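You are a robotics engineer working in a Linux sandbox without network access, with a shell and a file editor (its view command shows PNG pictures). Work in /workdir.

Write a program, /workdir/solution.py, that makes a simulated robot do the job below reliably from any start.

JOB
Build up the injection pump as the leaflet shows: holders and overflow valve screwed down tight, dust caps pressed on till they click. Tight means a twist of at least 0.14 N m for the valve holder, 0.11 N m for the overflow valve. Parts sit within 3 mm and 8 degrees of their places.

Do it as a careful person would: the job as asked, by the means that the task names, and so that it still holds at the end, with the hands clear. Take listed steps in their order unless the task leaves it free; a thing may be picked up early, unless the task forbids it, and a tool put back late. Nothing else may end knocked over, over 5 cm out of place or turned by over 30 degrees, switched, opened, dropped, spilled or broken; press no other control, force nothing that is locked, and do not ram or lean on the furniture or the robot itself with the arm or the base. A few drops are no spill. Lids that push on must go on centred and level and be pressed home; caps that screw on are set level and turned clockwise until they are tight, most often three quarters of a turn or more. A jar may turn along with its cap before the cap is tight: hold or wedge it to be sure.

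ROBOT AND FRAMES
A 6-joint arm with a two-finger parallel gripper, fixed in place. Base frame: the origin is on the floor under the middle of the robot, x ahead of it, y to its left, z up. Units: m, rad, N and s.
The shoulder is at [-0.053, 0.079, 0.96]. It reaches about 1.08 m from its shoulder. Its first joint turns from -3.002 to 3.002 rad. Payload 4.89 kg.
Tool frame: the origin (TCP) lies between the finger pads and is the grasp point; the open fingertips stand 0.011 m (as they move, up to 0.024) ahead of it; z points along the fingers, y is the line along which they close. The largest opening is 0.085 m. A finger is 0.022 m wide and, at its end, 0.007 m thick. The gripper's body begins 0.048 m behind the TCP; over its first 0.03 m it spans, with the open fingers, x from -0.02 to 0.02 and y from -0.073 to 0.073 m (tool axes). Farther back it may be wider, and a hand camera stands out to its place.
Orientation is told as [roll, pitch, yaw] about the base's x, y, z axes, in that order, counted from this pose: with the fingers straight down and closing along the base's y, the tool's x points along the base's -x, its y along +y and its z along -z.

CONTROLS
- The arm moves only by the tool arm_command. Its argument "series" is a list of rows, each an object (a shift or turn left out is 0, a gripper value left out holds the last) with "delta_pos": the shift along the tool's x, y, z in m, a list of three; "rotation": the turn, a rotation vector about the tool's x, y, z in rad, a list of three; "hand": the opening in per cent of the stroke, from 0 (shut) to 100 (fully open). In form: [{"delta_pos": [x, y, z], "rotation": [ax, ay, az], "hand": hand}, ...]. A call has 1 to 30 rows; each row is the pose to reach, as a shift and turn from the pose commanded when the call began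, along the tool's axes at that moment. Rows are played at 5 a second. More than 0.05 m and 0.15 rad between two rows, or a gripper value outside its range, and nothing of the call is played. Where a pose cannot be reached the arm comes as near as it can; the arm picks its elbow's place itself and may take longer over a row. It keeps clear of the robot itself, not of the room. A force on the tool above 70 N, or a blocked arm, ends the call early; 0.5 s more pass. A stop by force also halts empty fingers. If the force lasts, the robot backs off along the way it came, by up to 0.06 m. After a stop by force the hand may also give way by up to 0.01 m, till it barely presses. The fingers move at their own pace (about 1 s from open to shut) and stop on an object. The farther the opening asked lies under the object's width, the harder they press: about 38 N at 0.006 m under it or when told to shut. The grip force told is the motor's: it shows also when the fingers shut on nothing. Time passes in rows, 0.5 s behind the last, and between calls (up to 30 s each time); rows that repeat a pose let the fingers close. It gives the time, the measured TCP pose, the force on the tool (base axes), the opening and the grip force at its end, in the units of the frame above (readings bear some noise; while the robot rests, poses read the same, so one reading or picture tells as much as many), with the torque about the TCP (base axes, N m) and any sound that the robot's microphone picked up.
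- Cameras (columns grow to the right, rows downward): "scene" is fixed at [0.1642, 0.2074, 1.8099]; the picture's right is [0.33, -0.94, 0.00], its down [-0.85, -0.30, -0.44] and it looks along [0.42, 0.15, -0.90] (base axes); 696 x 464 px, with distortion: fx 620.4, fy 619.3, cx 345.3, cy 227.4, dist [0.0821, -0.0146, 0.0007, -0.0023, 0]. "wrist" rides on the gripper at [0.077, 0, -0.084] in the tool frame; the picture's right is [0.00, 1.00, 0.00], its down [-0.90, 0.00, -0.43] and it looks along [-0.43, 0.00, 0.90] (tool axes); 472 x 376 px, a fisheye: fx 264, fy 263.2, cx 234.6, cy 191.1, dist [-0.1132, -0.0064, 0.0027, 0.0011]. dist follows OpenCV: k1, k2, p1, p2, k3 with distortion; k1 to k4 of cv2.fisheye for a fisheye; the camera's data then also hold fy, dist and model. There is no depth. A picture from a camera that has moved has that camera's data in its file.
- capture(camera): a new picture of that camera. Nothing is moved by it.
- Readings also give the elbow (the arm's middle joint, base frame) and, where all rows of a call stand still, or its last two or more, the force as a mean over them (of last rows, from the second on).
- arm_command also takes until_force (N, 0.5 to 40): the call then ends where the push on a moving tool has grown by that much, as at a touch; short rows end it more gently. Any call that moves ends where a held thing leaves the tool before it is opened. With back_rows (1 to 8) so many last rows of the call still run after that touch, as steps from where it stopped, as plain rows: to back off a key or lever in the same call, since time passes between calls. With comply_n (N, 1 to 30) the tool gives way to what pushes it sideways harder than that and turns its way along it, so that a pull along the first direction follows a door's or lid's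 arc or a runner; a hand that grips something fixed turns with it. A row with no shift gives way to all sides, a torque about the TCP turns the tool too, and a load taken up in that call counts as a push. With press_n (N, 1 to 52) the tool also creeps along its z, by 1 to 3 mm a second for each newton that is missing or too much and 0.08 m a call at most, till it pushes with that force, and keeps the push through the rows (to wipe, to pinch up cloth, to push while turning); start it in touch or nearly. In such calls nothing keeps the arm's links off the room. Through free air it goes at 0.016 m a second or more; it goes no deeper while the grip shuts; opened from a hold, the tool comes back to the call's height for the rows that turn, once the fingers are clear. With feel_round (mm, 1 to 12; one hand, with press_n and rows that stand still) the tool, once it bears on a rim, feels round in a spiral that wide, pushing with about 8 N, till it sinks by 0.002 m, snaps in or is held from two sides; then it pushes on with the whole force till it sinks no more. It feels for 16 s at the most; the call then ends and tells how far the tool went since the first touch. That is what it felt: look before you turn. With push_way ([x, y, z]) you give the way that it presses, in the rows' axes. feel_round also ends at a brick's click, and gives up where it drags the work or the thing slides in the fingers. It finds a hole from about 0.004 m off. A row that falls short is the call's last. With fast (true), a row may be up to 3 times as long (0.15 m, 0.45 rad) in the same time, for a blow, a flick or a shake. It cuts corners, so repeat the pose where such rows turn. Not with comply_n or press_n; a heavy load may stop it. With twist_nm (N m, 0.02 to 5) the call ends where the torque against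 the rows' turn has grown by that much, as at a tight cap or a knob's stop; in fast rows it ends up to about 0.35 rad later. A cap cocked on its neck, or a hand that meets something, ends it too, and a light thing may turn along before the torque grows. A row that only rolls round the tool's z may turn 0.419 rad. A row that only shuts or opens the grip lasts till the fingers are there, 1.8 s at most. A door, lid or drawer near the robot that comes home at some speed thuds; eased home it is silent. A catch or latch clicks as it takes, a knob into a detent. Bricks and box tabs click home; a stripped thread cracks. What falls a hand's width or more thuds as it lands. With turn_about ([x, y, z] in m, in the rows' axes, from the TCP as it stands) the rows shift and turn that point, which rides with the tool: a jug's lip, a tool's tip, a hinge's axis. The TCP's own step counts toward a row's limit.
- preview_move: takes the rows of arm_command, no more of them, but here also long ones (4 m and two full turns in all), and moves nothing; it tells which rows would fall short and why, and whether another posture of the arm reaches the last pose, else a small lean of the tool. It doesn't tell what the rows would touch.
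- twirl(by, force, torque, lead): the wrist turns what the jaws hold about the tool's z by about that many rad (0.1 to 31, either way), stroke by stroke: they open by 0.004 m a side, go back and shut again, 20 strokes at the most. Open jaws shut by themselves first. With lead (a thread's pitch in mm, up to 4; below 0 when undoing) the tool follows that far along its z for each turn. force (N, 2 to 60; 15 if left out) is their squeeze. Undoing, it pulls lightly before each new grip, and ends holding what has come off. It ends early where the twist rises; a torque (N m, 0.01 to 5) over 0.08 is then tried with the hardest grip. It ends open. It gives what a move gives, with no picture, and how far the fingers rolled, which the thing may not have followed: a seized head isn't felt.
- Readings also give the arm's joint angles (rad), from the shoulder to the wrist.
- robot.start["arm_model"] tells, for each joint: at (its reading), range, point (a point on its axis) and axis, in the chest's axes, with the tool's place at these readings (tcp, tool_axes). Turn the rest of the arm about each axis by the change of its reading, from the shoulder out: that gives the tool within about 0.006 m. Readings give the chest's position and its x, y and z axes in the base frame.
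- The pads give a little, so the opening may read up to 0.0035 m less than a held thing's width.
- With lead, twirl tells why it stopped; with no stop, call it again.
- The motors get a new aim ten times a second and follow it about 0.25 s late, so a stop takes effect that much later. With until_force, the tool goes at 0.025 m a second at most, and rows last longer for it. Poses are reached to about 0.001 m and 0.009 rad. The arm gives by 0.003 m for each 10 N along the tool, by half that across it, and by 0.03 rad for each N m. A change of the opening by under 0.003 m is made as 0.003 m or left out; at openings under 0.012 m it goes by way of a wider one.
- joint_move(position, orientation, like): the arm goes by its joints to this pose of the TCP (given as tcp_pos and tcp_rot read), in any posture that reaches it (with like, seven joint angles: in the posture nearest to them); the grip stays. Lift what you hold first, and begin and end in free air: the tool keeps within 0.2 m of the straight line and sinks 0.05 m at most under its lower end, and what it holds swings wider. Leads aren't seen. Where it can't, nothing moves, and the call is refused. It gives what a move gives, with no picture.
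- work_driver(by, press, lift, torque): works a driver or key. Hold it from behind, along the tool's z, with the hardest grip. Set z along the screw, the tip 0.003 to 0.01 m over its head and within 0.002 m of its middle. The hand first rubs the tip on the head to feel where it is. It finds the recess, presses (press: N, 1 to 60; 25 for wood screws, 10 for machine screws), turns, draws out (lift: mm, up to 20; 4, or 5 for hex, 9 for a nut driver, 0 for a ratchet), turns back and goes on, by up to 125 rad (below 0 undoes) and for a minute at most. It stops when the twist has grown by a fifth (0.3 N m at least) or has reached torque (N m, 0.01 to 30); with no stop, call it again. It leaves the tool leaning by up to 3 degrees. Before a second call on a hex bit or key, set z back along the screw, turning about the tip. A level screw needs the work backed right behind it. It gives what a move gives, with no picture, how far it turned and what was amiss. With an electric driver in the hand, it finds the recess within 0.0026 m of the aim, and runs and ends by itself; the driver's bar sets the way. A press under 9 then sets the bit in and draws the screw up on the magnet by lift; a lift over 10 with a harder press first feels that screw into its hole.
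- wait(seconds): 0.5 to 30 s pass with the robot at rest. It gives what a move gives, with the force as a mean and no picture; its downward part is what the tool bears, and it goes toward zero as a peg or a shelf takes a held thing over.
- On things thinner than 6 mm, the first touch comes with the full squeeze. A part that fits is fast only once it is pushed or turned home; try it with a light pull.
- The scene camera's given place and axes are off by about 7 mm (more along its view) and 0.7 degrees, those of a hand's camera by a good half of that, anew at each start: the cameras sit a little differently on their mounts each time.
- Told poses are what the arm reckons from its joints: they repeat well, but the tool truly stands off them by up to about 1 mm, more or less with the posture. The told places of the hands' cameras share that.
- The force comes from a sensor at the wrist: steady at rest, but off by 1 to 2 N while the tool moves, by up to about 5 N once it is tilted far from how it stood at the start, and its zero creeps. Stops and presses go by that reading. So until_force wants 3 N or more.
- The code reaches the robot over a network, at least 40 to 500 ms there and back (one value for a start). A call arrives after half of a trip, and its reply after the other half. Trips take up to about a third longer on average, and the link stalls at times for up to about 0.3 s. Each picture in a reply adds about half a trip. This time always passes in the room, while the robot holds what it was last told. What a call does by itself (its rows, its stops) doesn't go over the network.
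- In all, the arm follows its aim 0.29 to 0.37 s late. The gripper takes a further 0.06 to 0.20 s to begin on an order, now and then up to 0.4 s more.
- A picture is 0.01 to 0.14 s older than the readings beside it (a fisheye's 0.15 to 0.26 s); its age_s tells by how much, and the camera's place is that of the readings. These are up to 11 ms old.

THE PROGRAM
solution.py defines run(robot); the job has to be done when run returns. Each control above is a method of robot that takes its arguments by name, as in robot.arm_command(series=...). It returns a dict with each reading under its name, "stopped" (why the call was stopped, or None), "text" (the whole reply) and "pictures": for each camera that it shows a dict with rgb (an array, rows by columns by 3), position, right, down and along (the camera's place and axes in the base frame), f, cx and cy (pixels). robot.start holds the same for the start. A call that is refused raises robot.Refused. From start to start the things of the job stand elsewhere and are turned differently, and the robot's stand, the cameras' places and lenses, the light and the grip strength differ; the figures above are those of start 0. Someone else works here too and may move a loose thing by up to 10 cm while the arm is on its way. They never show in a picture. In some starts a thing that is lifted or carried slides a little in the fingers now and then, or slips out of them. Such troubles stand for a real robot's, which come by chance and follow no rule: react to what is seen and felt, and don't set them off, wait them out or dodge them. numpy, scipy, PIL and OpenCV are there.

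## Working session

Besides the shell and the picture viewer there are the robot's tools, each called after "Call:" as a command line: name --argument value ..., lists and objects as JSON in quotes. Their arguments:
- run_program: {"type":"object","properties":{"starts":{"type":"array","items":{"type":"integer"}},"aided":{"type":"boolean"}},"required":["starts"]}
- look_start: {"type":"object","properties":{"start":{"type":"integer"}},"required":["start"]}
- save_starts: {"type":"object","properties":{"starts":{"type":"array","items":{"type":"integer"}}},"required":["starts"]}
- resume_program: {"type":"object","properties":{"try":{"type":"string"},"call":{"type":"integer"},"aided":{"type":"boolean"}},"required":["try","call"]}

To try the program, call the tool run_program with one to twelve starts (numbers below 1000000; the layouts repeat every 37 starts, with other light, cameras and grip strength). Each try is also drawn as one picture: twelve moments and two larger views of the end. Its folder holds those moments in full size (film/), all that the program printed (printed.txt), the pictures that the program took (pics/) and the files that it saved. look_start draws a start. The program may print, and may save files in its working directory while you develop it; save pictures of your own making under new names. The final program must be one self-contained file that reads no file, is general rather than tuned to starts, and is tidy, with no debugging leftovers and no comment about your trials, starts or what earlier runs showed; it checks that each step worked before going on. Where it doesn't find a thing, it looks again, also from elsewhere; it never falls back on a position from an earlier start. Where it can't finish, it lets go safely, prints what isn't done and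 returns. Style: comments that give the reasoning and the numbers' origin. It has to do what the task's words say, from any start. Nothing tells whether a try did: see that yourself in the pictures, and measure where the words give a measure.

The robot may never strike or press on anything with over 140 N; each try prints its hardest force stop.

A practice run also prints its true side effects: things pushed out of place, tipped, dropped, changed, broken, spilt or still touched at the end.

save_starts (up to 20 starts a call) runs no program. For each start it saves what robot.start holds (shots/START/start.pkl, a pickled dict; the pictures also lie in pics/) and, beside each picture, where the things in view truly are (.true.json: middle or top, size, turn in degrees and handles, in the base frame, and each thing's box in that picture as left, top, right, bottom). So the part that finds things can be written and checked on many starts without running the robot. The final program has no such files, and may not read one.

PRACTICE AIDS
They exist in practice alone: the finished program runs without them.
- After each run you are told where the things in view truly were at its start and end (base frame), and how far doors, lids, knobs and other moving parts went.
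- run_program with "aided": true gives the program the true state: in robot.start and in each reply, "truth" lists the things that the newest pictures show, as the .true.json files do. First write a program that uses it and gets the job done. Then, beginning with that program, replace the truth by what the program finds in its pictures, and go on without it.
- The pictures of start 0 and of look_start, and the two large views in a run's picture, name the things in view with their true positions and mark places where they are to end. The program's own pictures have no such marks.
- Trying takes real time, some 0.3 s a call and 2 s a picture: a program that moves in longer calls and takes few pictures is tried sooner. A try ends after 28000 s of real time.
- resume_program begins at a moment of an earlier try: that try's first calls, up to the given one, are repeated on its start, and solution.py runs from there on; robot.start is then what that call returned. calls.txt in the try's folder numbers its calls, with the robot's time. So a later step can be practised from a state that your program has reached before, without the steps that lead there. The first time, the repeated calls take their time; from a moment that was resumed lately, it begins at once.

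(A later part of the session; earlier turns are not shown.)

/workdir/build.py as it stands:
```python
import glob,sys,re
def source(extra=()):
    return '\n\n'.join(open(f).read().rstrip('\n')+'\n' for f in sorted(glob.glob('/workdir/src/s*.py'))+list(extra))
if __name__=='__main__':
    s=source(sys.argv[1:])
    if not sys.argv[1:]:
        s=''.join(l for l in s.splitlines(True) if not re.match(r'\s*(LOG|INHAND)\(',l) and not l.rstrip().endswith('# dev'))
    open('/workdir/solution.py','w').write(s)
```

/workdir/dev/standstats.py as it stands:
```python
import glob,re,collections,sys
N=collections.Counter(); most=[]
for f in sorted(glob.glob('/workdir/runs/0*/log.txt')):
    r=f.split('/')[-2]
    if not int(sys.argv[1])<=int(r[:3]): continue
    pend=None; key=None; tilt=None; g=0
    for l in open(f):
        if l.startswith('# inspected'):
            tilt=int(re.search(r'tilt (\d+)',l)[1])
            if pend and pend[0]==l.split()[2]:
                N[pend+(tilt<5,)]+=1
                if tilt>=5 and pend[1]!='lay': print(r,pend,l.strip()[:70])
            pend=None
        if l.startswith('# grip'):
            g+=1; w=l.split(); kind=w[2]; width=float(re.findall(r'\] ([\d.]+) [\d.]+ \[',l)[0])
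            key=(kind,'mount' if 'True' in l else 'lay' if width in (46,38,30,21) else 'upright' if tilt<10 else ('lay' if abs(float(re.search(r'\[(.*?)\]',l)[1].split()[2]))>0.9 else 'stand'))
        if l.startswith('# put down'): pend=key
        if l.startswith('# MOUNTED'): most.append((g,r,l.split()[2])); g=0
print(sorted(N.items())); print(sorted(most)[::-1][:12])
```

```bash
cd /workdir && ls && wc -l src/*.py solution.py && grep TROUBLE runs/021_start101/log.txt | head -20; python3 dev/standstats.py 21 | tail -20
```

```text
build.py
dev
mont.py
pics
runs
shots
solution.py
src
src_bak1
src_bak2
src_bak3
src_bak4
src_bak5
start0
v
    34 src/s0_head.py
   133 src/s1_geometry.py
   195 src/s2_arm.py
   147 src/s3_things.py
    74 src/s4_view.py
   100 src/s5_pump.py
   421 src/s6_parts.py
   252 src/s7_moves.py
   272 src/s8_grips.py
   548 src/s9_job.py
  2252 solution.py
  4428 total
# TROUBLE no free way to the next pose
# TROUBLE no free way to the next pose
# TROUBLE no free way to the next pose
021_start104 ('overflow', 'stand') # inspected overflow [0.725  0.0315 0.7489] tilt 90
021_start104 ('cap', 'stand') # inspected cap [0.5434 0.2893 0.7476] tilt 90
[(('cap', 'lay', False), 2), (('cap', 'mount', True), 1), (('cap', 'stand', False), 1), (('cap', 'stand', True), 3), (('cap', 'upright', True), 2), (('holder', 'lay', False), 10), (('holder', 'stand', True), 48), (('overflow', 'lay', False), 3), (('overflow', 'stand', False), 1), (('overflow', 'stand', True), 12), (('spring', 'stand', True), 5), (('spring', 'upright', True), 5), (('valve', 'lay', False), 8), (('valve', 'stand', True), 11), (('valve', 'upright', True), 5)]
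[(6, '021_start104', 'cap'), (5, '021_start104', 'overflow'), (5, '021_start101', 'holder'), (4, '021_start99', 'valve'), (4, '021_start99', 'valve'), (4, '021_start131', 'holder'), (4, '021_start106', 'valve'), (3, '021_start99', 'valve'), (3, '021_start99', 'overflow'), (3, '021_start157', 'holder'), (3, '021_start156', 'valve'), (3, '021_start131', 'overflow')]
```

```bash
cd /workdir && python3 dev/slipstats.py 21 | tail -20; python3 dev/stats.py 021 | tail -30; cat runs/021_start101/printed.txt | tail -30
```

```text
('cap', 'mount') 51 in slip starts 22 slips 1
('cap', 'stand') 5 in slip starts 3 slips 1
('cap', 'upright') 2 in slip starts 0 slips 0
('holder', 'end') 7 in slip starts 3 slips 0
('holder', 'lay') 3 in slip starts 1 slips 0
('holder', 'mount') 49 in slip starts 21 slips 1
('holder', 'stand') 53 in slip starts 22 slips 1
('overflow', 'end') 1 in slip starts 1 slips 0
('overflow', 'lay') 2 in slip starts 1 slips 0
('overflow', 'mount') 12 in slip starts 5 slips 0
('overflow', 'stand') 16 in slip starts 9 slips 3
('spring', 'mount') 49 in slip starts 21 slips 1
('spring', 'stand') 5 in slip starts 2 slips 0
('spring', 'upright') 5 in slip starts 4 slips 0
('valve', 'end') 1 in slip starts 1 slips 0
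('valve', 'lay') 3 in slip starts 0 slips 0
('valve', 'mount') 50 in slip starts 22 slips 2
('valve', 'stand') 17 in slip starts 7 slips 1
('valve', 'upright') 5 in slip starts 3 slips 0
12 runs; 103:sm,hs | 104:os,os,cm,cs | 131:hm | 157:vm | 99:vm,vs,os
021_start103 395 TROUBLE the valve holder slipped out of the fingers
021_start103 562 TROUBLE the dust cap did not go in
021_start104 437 TROUBLE the arm did not get to its goal (stopped in row 8: the held thing left the tool; the commanded pose 
021_start104 454 TROUBLE the overflow valve slipped out of the fingers
021_start104 624 TROUBLE the arm did not get to its goal (stopped in row 10: the held thing left the tool; the commanded pose
021_start106 172 TROUBLE the delivery valve has moved
021_start108 551 TROUBLE the dust cap has moved
021_start108 562 TROUBLE the dust cap is no longer where it was
021_start131 314 TROUBLE the valve holder has moved
021_start131 407 TROUBLE the valve holder is no longer where it was
021_start131 452 TROUBLE the valve holder slipped out of the fingers
021_start157 74 TROUBLE the arm did not get to its goal (stopped in row 8: the held thing left the tool; the commanded pose 
021_start99 77 TROUBLE the arm did not get to its goal (stopped in row 10: the held thing left the tool; the commanded pose
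021_start99 228 TROUBLE the arm did not get to its goal (stopped in row 5: the held thing left the tool; the commanded pose 
021_start99 565 TROUBLE the overflow valve slipped out of the fingers
('click',) 48 [12. 22. 22. 32. 32.]
('insert', 'cap', '0') 49 [-1.6 -0.3  0.   1.4 10. ]
('insert', 'cap', '3') 5 [-0.4 -0.3  0.2  5.9  6.1]
('insert', 'holder', '0') 48 [-2.8 -2.6 -1.5 -0.7  1.8]
('insert', 'holder', '3') 1 [-3.2 -3.2 -3.2 -3.2 -3.2]
('insert', 'overflow', '0') 12 [-2.9 -2.  -1.6 -0.7 -0.5]
('insert', 'spring', '0') 48 [-1.2 -0.4  0.   0.2  0.9]
('insert', 'valve', '0') 48 [-1.4 -0.4 -0.1  0.4  4.2]
('insert', 'valve', '3') 1 [-0.7 -0.7 -0.7 -0.7 -0.7]
('put',) 117 [-1.1 -0.2  0.3  1.2  6.2]
('top-want', 'cap') 98 [-4.2 -0.1  0.2  1.3  1.4]
('top-want', 'holder') 48 [-0.2 -0.1  0.1  0.2  0.3]
('top-want', 'overflow') 12 [-0.1  0.   0.1  0.2  0.3]
('top-want', 'spring') 49 [-7.2 -0.1  0.   0.2  0.3]
('top-want', 'valve') 50 [-10.   -0.3   0.    0.2   0.4]
valve holder 3: no free way to the next pose
valve holder 4: no free way to the next pose
The pump is built up.
real 1921 cpu 95 rss 278
```

```bash
cd /workdir && python3 build.py && python3 dev/lint.py; awk 'length>100' solution.py; sed -n 1,560p solution.py
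```

```text
unused globals ['run']
unused methods []
unused attrs set()
unknown self attrs set()
2181 lines
"""Build up the injection pump: valves, springs, holders, overflow valve, dust caps.

The ports leave a part about a millimetre of play, less than the cameras are off as told. So the
hand camera is first calibrated on the pump's own ports, and all else is measured with it:

1. Find the pump, then survey the bench: its edges, the boards, the leaflet, the loose parts.
2. For each step of the leaflet, measure a part in two close-ups, stand it up if it lies, carry it
   to its port, lower it by touch, and screw it down or press it on.
3. Touch its top. The step is done only if the height is right and the torque or the click came;
   otherwise the part is looked for again, fastened again, or taken out and set in anew.
"""

import contextlib
import copy
import functools
import itertools

import cv2
import numpy as np
from scipy.ndimage import map_coordinates, maximum_filter
from scipy.optimize import least_squares
from scipy.spatial.transform import Rotation

MM = 0.001
DEG = np.pi / 180
EX, EY, UP = np.eye(3)


class Trouble(Exception):
    """A step did not work out; whoever catches it looks again and tries anew."""


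class GiveUp(Exception):
    """The job cannot be finished."""


# ---------------------------------------------------------------------------------------------
# Geometry. Poses are 4 x 4 matrices, lengths metres; tables of dimensions are in millimetres.
# ---------------------------------------------------------------------------------------------

def unit(v):
    v = np.asarray(v, float)
    return v / (np.linalg.norm(v, axis=-1, keepdims=True) + 1e-12)


def turn(vector):
    return Rotation.from_rotvec(vector).as_matrix()


def turn_of(matrix):
    return Rotation.from_matrix(matrix).as_rotvec()


def pose(position=(0, 0, 0), rotation=np.eye(3)):
    position, rotation = np.asarray(position, float), np.asarray(rotation, float)
    out = np.zeros(np.broadcast_shapes(position.shape[:-1], rotation.shape[:-2]) + (4, 4))
    out[..., :3, :3], out[..., :3, 3], out[..., 3, 3] = rotation, position, 1
    return out


def inverse(frame):
    back = np.swapaxes(frame[..., :3, :3], -1, -2)
    return pose(-(back @ frame[..., :3, 3:])[..., 0], back)


def moved(frame, points):
    return np.asarray(points, float) @ frame[:3, :3].T + frame[:3, 3]


def shifted(frame, shift):
    return pose(frame[..., :3, 3] + shift, frame[..., :3, :3])


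def heading(angle):
    return np.stack([np.cos(angle), np.sin(angle), np.zeros_like(angle)], -1)


def angle_between(a, b):
    return np.arccos(np.clip(np.sum(unit(a) * unit(b), -1), -1, 1))


def gap_between(a, b):
    """Distance and angle between two poses."""
    return (np.linalg.norm(a[:3, 3] - b[:3, 3]),
            np.linalg.norm(turn_of(a[:3, :3].T @ b[:3, :3])))


def line(start, end, step=0.04, step_turn=0.13):
    """Poses along the straight way from start (left out) to end."""
    distance, angle = gap_between(start, end)
    count = max(1, int(np.ceil(max(distance / step, angle / step_turn))))
    share = np.arange(1, count + 1)[:, None] / count
    swing = turn_of(start[:3, :3].T @ end[:3, :3])
    return pose(start[:3, 3] + share * (end[:3, 3] - start[:3, 3]),
                start[:3, :3] @ turn(share * swing))


def climb(score, start, steps, halvings=4):
    """Go uphill from start, one number at a time, in ever shorter steps."""
    best = np.array(start, float)
    top = score(best)
    for size in 0.5 ** np.arange(halvings + 1):
        for _ in range(12):
            before = top
            for step in np.diag(steps)[np.flatnonzero(steps)] * size:
                for trial in (best + step, best - step):
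                    value = score(trial)
                    if value > top:
                        best, top = trial, value
                        break
            if top == before:
                break
    return best, top


def box_points(x0, x1, y0, y1, z0, z1, step):
    """Points on the faces of a box that is given in millimetres."""
    ticks = [np.linspace(a, b, int(np.ceil((b - a) / step)) + 1)
             for a, b in ((x0, x1), (y0, y1), (z0, z1))]
    grid = np.stack(np.meshgrid(*ticks), -1).reshape(-1, 3)
    outer = np.isclose(grid, [x0, y0, z0]) | np.isclose(grid, [x1, y1, z1])
    return grid[outer.any(1)] * MM


class Solid:
    """Boxes (x0, x1, y0, y1, z0, z1) and rods along z (z0, z1, width, sides) at a pose.

    A rod with 6 sides is a hexagon whose width is across its flats, one of which faces x.
    """

    def __init__(self, frame, boxes=(), rods=()):
        self.frame = frame
        self.boxes = np.reshape(boxes, (-1, 3, 2)) * MM
        self.rods = [(z0 * MM, z1 * MM, width * MM / 2, sides) for z0, z1, width, sides in rods]
        around = [[(-1.16 * r, 1.16 * r)] * 2 + [(z0, z1)] for z0, z1, r, _ in self.rods]
        every = np.array([*self.boxes, *around])
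        self.low, self.high = every[..., 0].min(0), every[..., 1].max(0)

    def near(self, points, margin):
        """Which of the points lie within the margin of the box round the whole solid."""
        local = (points - self.frame[:3, 3]) @ self.frame[:3, :3]
        return np.all((local > self.low - margin) & (local < self.high + margin), -1)

    def distance(self, points):
        """How far each point is from the solid; below zero inside it."""
        local = (points - self.frame[:3, 3]) @ self.frame[:3, :3]
        x, y, z = np.moveaxis(local, -1, 0)
        excesses = [[np.maximum(low - c, c - high) for c, (low, high) in zip((x, y, z), box)]
                    for box in self.boxes]
        for z0, z1, radius, sides in self.rods:
            out = np.maximum(abs(x), abs(x) / 2 + abs(y) * 0.866) if sides else np.hypot(x, y)
            excesses.append([out - radius, np.maximum(z0 - z, z - z1)])
        best = np.full(x.shape, np.inf)
        for excess in map(np.array, excesses):
            outside = np.sqrt((np.maximum(excess, 0) ** 2).sum(0))
            best = np.minimum(best, outside + np.minimum(excess.max(0), 0))
        return best

    def reach(self, eye, rays, skin=0.0):
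        """How far each ray runs from the eye till it meets one of the boxes; inf if never."""
        start = moved(inverse(self.frame), eye)
        pace = 1 / (np.moveaxis(rays @ self.frame[:3, :3], -1, 0) + 1e-12).astype(np.float32)
        best = np.full(rays.shape[:-1], np.inf, np.float32)
        for box in np.float32(self.boxes + [-skin, skin] - start[:, None]):
            slabs = [(p * low, p * high) for p, (low, high) in zip(pace, box)]
            enter = np.maximum.reduce([np.minimum(*slab) for slab in slabs])
            leave = np.minimum.reduce([np.maximum(*slab) for slab in slabs])
            best = np.where((enter < leave) & (leave > 0), np.minimum(best, enter), best)
        return best


# ---------------------------------------------------------------------------------------------
# The robot: its shape, its reach and its moves.
# ---------------------------------------------------------------------------------------------

STROKE = 0.085
TOOL_DOWN = np.diag([-1.0, 1.0, -1.0])          # the tool's axes at roll, pitch and yaw zero
# The hand camera as the robot reports it: 25.5 degrees towards the fingers.
CAMERA_MOUNT = pose([0.0777, -0.0006, -0.0853],
                    turn(-25.5 * DEG * EY) @ turn(90 * DEG * UP))


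def leaning(lean):
    """The tool's axes when it leans by this much towards x, about the line on which it closes."""
    return turn(-lean * EY) @ TOOL_DOWN


def fingertip(opening):
    """How far the fingertips stand ahead of the TCP: they swing on links of 57 mm."""
    return -0.0325 + np.sqrt(0.057 ** 2 - (opening / 2 - 0.006) ** 2)


def finger_boxes(opening):
    """One finger in the tool frame (mm), as measured in the hand camera's pictures."""
    tip, face = fingertip(opening) / MM, opening / 2 / MM
    return [(-11, 11, face, face + 7, tip - 10, tip),
            (-11, 11, face, face + 12.5, tip - 42, tip - 10),
            (-19.5, 19.5, face, face + 16, -60, tip - 42),
            (-14, 14, face + 16, face + 33, -60, tip - 44)]


@functools.cache
def hand_points(opening):
    """Points on the fingertips, and on the rest of the hand with its camera (tool frame)."""
    tip, shank, knuckle, link = finger_boxes(opening)
    wide = max(65, link[3])
    along = np.linspace(0, 1, 6)[:, None] * MM
    lever = [np.array([x, link[3], link[5]]) * (MM - along) + np.array([x, wide, -63]) * along
             for x in (-14, 0, 14)]
    tips = np.vstack([box_points(*tip, 2.8), box_points(*shank, 4.5)])
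    side = np.vstack([box_points(*knuckle, 8), box_points(*link, 9), *lever])
    ring = heading(np.arange(16) * np.pi / 8) * 0.041
    body = [box_points(-14, 14, -wide, wide, -95, -63, 14),
            box_points(-20, 20, -25, 25, -63, -48, 14),
            *[ring + z * UP for z in np.arange(-0.2, -0.075, 0.02)],
            box_points(-62, -36, -22, 22, -135, -88, 14),              # the cable box
            box_points(40, 80, -6, 6, -134, -116, 12),                 # the camera's stalk
            moved(CAMERA_MOUNT, box_points(-16, 16, -16, 16, -36, 0, 9))]
    mirror = np.array([1, -1, 1])
    return np.vstack([tips, tips * mirror]), np.vstack([side, side * mirror, *body])


def hand_solid(tool, opening):
    """What of the hand can stand in its own camera's view."""
    one = finger_boxes(opening) + [(-20, 20, 0, 76, -95, fingertip(opening) / MM - 58)]
    other = [(x0, x1, -y1, -y0, z0, z1) for x0, x1, y0, y1, z0, z1 in one]
    return Solid(tool, one + other)


class Kinematics:
    """Closed-form kinematics of the six-joint arm, elbow up, from the robot's own model."""

    def __init__(self, start):
        model = start["arm_model"]
        points = np.array(model["point"]) + start["chest position"]
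        side, last = np.array(model["axis"])[[1, 6]]
        wrist = points[6] + last * ((points[5] - points[6]) @ last)

        def length(a, b):
            return np.linalg.norm(a - b - side * ((a - b) @ side))

        self.base = np.array([*points[0, :2], points[1, 2]])
        self.offset = (wrist - self.base) @ side
        self.upper, self.fore = length(points[3], points[1]), length(points[4], points[3])
        self.knuckle = length(wrist, points[4])
        self.tool = np.linalg.norm(np.array(model["tcp"]) + start["chest position"] - wrist)
        # Keep off the joints' ends and off the wrist's dead point. The elbow is neither
        # stretched nor bent so far that the wrist comes against the robot's own column.
        self.limits = np.array(model["range"])[[0, 1, 3, 4, 5, 6]] + [0.08, -0.08]
        self.limits[2], self.limits[4] = (0.18, 2.6), (0.35, np.pi - 0.35)

    def joints(self, tools):
        """Joint angles for tool poses; NaN where a pose is out of reach."""
        z, y = tools[..., :3, 2], tools[..., :3, 1]
        wrist = tools[..., :3, 3] - self.tool * z - self.base
        with np.errstate(invalid="ignore"):
            q1 = (np.arctan2(wrist[..., 1], wrist[..., 0])
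                  - np.arcsin(self.offset / np.hypot(wrist[..., 0], wrist[..., 1])))
            out, side = heading(q1), heading(q1 + np.pi / 2)
            link = unit(np.cross(z, side))
            end = wrist - self.knuckle * link
            reach, height = np.sum(end * out, -1), end[..., 2]
            q3 = np.arccos((reach ** 2 + height ** 2 - self.upper ** 2 - self.fore ** 2)
                           / (2 * self.upper * self.fore))
            q2 = np.arctan2(reach, height) - np.arctan2(self.fore * np.sin(q3),
                                                        self.upper + self.fore * np.cos(q3))
            q4 = q2 + q3 + np.pi / 2 - np.arctan2(np.sum(link * out, -1), link[..., 2])
            q6 = np.arctan2(np.sum(np.cross(side, y) * z, -1), np.sum(side * y, -1))
            return np.stack([q1, q2, q3, q4, angle_between(z, side), q6], -1)

    def allowed(self, joints, slack=0.0):
        low, high = self.limits.T
        return np.all((joints > low - slack) & (joints < high + slack), -1)

    def links(self, joints):
        """The elbow, the forearm's end, the wrist's centre and the tool pose."""
        q1, q2, q3, q4, q5, q6 = np.moveaxis(joints[..., None], -2, 0)
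        out, side = heading(q1[..., 0]), heading(q1[..., 0] + np.pi / 2)

        def towards(angle):
            return np.sin(angle) * out + np.cos(angle) * UP

        elbow = self.base + self.upper * towards(q2)
        end = elbow + self.fore * towards(q2 + q3)
        link = towards(q2 + q3 - q4 + np.pi / 2)
        wrist = end + self.offset * side + self.knuckle * link
        z = np.cos(q5) * side + np.sin(q5) * np.cross(side, link)
        y = np.cos(q6) * np.cross(link, z) + np.sin(q6) * link
        return elbow, end, wrist, pose(wrist + self.tool * z,
                                       np.stack([np.cross(y, z), y, z], -1))

    def balls(self, joints):
        """Centres of balls of 60 mm radius that cover the forearm and the wrist joints."""
        elbow, end, wrist, _ = self.links(joints)
        corner = end + self.offset * heading(joints[0] + np.pi / 2)
        return np.vstack([np.linspace(elbow, end, 8), np.linspace(end, corner, 3)[1:],
                          np.linspace(corner, wrist, 3)[1:]])


class Arm:
    """Plays paths on the robot and keeps its last readings."""

    def __init__(self, robot):
        self.robot = robot
        self.kinematics = Kinematics(robot.start)
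        self.clicked = False
        self.note(robot.start)

    def note(self, reply):
        self.clicked |= any(sound in str(reply.get("heard")) for sound in ("snap", "click"))
        self.tool = pose(reply["tcp_pos"],
                         Rotation.from_euler("xyz", reply["tcp_rot"]).as_matrix() @ TOOL_DOWN)
        self.opening = reply["opening"]

    def order(self, control, **arguments):
        """Call a control that moves the robot; returns why it was stopped, or None."""
        try:
            reply = control(**arguments)
        except self.robot.Refused as refusal:
            raise Trouble(f"a move was refused: {refusal}") from None
        self.note(reply)
        return reply["stopped"]

    def play(self, path, opening=None, **options):
        """Go through the poses; returns why the move was stopped, or None.

        Rows count from the measured pose, so a short move also takes out what the last one
        fell short by.
        """
        path = list(path)
        while path:
            steps = inverse(self.tool) @ np.array(path[:30])
            swings = turn_of(steps[:, :3, :3])
            # A rotation vector flips at half a turn, so one call stays well under that.
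            count = max(1, int(np.cumprod(np.linalg.norm(swings, axis=1) < 2.8).sum()))
            rows = [{"delta_pos": step[:3, 3].tolist(), "rotation": swing.tolist()}
                    for step, swing in zip(steps[:count], swings)]
            if opening is not None:
                rows[0]["hand"] = float(np.clip(100 * opening / STROKE, 0, 100))
            stopped = self.order(self.robot.arm_command, series=rows, **options)
            if stopped:
                return stopped
            path = path[count:]
            if path:
                path = list(line(self.tool, path[0])) + path[1:]
        return None

    def go(self, goal, step=0.04, **options):
        return self.play(line(self.tool, goal, step), **options)

    def settle(self, goal, within=0.35 * MM, tries=3):
        """Correct the pose till the reading agrees with the goal. The joints stick and then
        jump by some tenths of a millimetre, so only a share of a small error is asked for."""
        for _ in range(tries):
            error = goal[:3, 3] - self.tool[:3, 3]
            distance, angle = gap_between(self.tool, goal)
            if np.hypot(*error[:2]) < within and abs(error[2]) < 0.5 * MM and angle < 0.012:
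                break
            aim = goal if angle > 0.006 else pose(goal[:3, 3], self.tool[:3, :3])
            self.go(shifted(aim, -0.25 * error) if distance < MM else aim)

    def set_fingers(self, opening):
        self.play([self.tool], opening=opening)

    def picture(self):
        return self.robot.capture(camera="wrist")["pictures"]["wrist"]


# ---------------------------------------------------------------------------------------------
# The things of the job, measured in calibrated close-ups.
# ---------------------------------------------------------------------------------------------

# The pump's frame lies on the bench under the middle of the four big ports: x points to the
# drive shaft, y to the back. Plates are continued into the bench, so that a point inside one
# counts as sunk by its whole depth.
PUMP_TOP = 118 * MM
PORT_X = np.array([-72, -24, 24, 72, 122]) * MM
PORT_RADIUS = np.array([11.1, 11.1, 11.1, 11.1, 8.1]) * MM
FOOT_PLATE = (-110, 137, -61, 61, -8, 8)
PUMP_BRASS = [(-160, -128, -64, -44, 22, 82),        # the governor's lever, and the four bolts
              *[(x - 7, x + 7, y - 7, y + 7, 8, 13) for x in (-102, 127) for y in (-49, 49)]]
PUMP_STEEL = [(-100, 145, -26, 26, 78, 118),         # head with the ports
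              (-88, 92, -34, -26, 75, 101),          # side cover
              (-100, 141, -37, 37, 8, 78),           # cam housing
              (-162, -98, -44, 44, 12, 112),         # governor
              (141, 158, -42, 42, 28, 68),           # round flange, as three boxes
              (141, 158, -35, 35, 15, 81),
              (141, 158, -24, 24, 6, 90),
              (158, 197, -13, 13, 35, 61)]           # drive shaft
PUMP_BOXES = [FOOT_PLATE, *PUMP_BRASS, *PUMP_STEEL]

# The two blue boards: the plate, then its rings and pegs.
BOARDS = [[(-105, 105, -65, 65, -10, 10),
           *[(x - 11, x + 11, -46, -24, 10, 16) for x in (-75, -25, 25, 75)],
           *[(x - 3, x + 3, 32, 38, 10, 18) for x in (-75, -25, 25, 75)]],
          [(-130, 130, -65, 65, -10, 10),
           *[(x - 13, x + 13, 22, 48, 10, 16) for x in (-100, -50, 0, 50, 100)]]]

# The leaflet is an A3 sheet on a stand. The box takes in the stand, and 20 mm to either side,
# since the pump may hide a corner of the sheet.
LEAFLET_WIDTH, LEAFLET_LEAN = 420, 26 * DEG
LEAFLET_BOX = (-230, 230, -2, 150, 0, 297)

NAMES = {"valve": "delivery valve", "spring": "spring", "holder": "valve holder",
         "overflow": "overflow valve", "cap": "dust cap"}
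# The parts from foot to top: (from, to, width, sides, surface). End faces have no length.
PROFILES = {
    "holder": [(0, 0, 15, 0, "black"), (0, 11, 20, 0, "brass"), (11, 29, 24, 6, "brass"),
               (29, 34, 19, 0, "brass"), (34, 46, 11, 0, "steel")],
    "cap": [(0, 17, 17, 0, "red")],
    "spring": [(0, 21, 10.5, 0, "green")],
    "overflow": [(0, 10, 13.5, 0, "black"), (10, 11.5, 19.5, 0, "mirror"),
                 (11.5, 33, 19, 6, "black"), (33, 38, 11, 0, "steel")],
    "valve": [(0, 16, 14.8, 0, "mirror"), (16, 16, 14.8, 0, "steel"), (16, 30, 6.6, 0, "black")],
}


@functools.cache
def rims_of(kind):
    """Points on both rims of each section of a part, in the part's frame."""
    rims = []
    for z0, z1, width, sides, _ in PROFILES[kind]:
        ring = (heading((np.arange(18) // 3 + 0.5) * np.pi / 3) / 0.866 if sides
                else heading(np.arange(18) * np.pi / 9))
        rims.append([ring * width / 2 + z * UP for z in (z0, z1)])
    return np.reshape(rims, (-1, 36, 3)) * MM


class Part(Solid):
    """A loose part. Its frame lies in the middle of its foot, with z towards its top."""

    def __init__(self, kind, frame, likeness=1.0):
        super().__init__(frame, rods=[section[:4] for section in PROFILES[kind]])
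        self.kind, self.length = kind, PROFILES[kind][-1][1] * MM
        self.axis, self.middle = frame[:3, 2], moved(frame, self.length / 2 * UP)
        self.score, self.likeness = 0.0, likeness    # its pixels' votes: their sum and their mean

    def points(self):
        return moved(self.frame, rims_of(self.kind).reshape(-1, 3))

    def skin(self):
        """Points on the rims and also between them."""
        ends = self.points().reshape(-1, 2, 18, 3)
        return np.linspace(ends[:, 0], ends[:, 1], 4).reshape(-1, 3)


class Bench:
    """What is known to stand on the bench, and how far the robot keeps from it."""

    def __init__(self, kinematics):
        self.kinematics = kinematics
        self.height = 0.74               # a usual bench; measured once the pump is found
        self.top = None
        self.wood = None
        self.pump = None
        self.leaflet = None
        self.boards = []
        self.parts = []

    def port(self, index):
        return moved(self.pump.frame, [PORT_X[index], 0, PUMP_TOP])

    def fixtures(self):
        return [s for s in (self.pump, self.leaflet, *self.boards) if s is not None]

    def levels_near(self, place, radius):
        """The heights of the tops that a part near this place may rest on."""
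        tops = [Solid(solid.frame, solid.boxes[:1] / MM) for solid in (self.pump, *self.boards)]
        return [self.height, *{self.height + top.boxes[0, 2, 1] for top in tops
                               if top.distance(place) < radius}]

    def likelihood(self, part):
        """A part neither sinks into things nor hangs in the air, and it is seldom tilted."""
        def apart(points):
            return min(solid.distance(points).min() for solid in (self.pump, *self.boards))

        points = part.skin()
        prop, lowest = apart(points), points[:, 2].min()
        sunk = -min(prop, lowest - self.height)
        hanging = min(apart(np.array([[*part.middle[:2], lowest]])), lowest - self.height)
        upright = abs(part.axis[2])
        tilted = 0.001 < upright < 0.99999 or 0.001 < abs(part.frame[2, 1]) * (upright < 0.5)
        return ((1 - np.clip((max(sunk, hanging) - 2.5 * MM) / 0.02, 0, 0.3))
                * (1 if not tilted else 0.96 if prop < 4 * MM else 0.85))

    def room(self, points, skip=None, most=0.03):
        """The least distance of each set of points from anything but the skipped part."""
        least = np.minimum(most, points[..., 2] - self.height)
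        low, high = (pick(points.reshape(-1, 3), 0) for pick in (np.min, np.max))
        for thing in self.fixtures() + self.parts:
            if thing is not skip and thing.near((low + high) / 2,
                                                most + np.linalg.norm(high - low) / 2):
                near = thing.near(points, most)
                least[near] = np.minimum(least[near], thing.distance(points[near]))
        return least.min(-1)

    def body_room(self, tool, opening, forearm=0.06):
        """Room round the robot without its fingertips; below zero for a pose out of reach.

        The forearm is some 40 mm thick from its axis; only in passing may the hand come that near.
        """
        joints = self.kinematics.joints(tool)
        if not self.kinematics.allowed(joints, slack=0.05):
            return -1.0
        body = moved(tool, hand_points(round(opening, 3))[1])
        balls = self.kinematics.balls(joints)
        own = np.linalg.norm(body[::5, None] - balls[:8], axis=-1).min() - forearm
        return min(self.room(body), self.room(balls, most=0.09) - 0.06, own)

    def hand_room(self, tool, opening, load, **options):
        """Room round the whole robot with what it carries."""
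        tips = hand_points(round(opening, 3))[0]
        if load is not None:
            tips = np.vstack([tips, load.points()])
        return min(self.room(moved(tool, tips)), self.body_room(tool, opening, **options))


# ---------------------------------------------------------------------------------------------
# Pictures.
# ---------------------------------------------------------------------------------------------

class View:
    """One picture of the hand camera, with the camera's calibrated pose."""

    def __init__(self, picture, opening, correction):
        self.rgb, self.opening = picture["rgb"], opening
        self.focal = np.array([picture["f"], picture["fy"]])
        self.centre = np.array([picture["cx"], picture["cy"]])
        self.lens = np.array(picture["dist"], float)
        axes = np.array([picture["right"], picture["down"], picture["along"]]).T
        self.told = pose(picture["position"], Rotation.from_matrix(axes).as_matrix())
        self.tool = self.told @ inverse(CAMERA_MOUNT)
        self.correct(correction)

    @property
    def light(self):
        return np.float32(np.linspace(0, 1, 256) ** 2.2)[self.rgb]       # undo the gamma

    def correct(self, correction):
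        self.frame = self.told @ pose(correction[:3], turn(correction[3:]))
        self.eye = self.frame[:3, 3]

    def project(self, points):
        local = (points - self.eye) @ self.frame[:3, :3]
        aside = np.hypot(local[..., 0], local[..., 1]) + 1e-12
        angle = np.arctan2(aside, local[..., 2])
        limited = np.minimum(angle, 1.3)                 # the lens's formula folds back beyond
        bent = angle * np.polyval([*self.lens[::-1], 1], limited ** 2)
        return local[..., :2] * (bent / aside)[..., None] * self.focal + self.centre

    def rays(self, pixels):
        flat = (np.asarray(pixels, float) - self.centre) / self.focal
        bent = np.linalg.norm(flat, axis=-1) + 1e-12
        angle = bent
        for _ in range(6):
            angle = bent / np.polyval([*self.lens[::-1], 1], np.minimum(angle, 1.3) ** 2)
        local = np.concatenate([flat * (np.sin(angle) / bent)[..., None],
                                np.cos(angle)[..., None]], -1)
        return local @ self.frame[:3, :3].T
```

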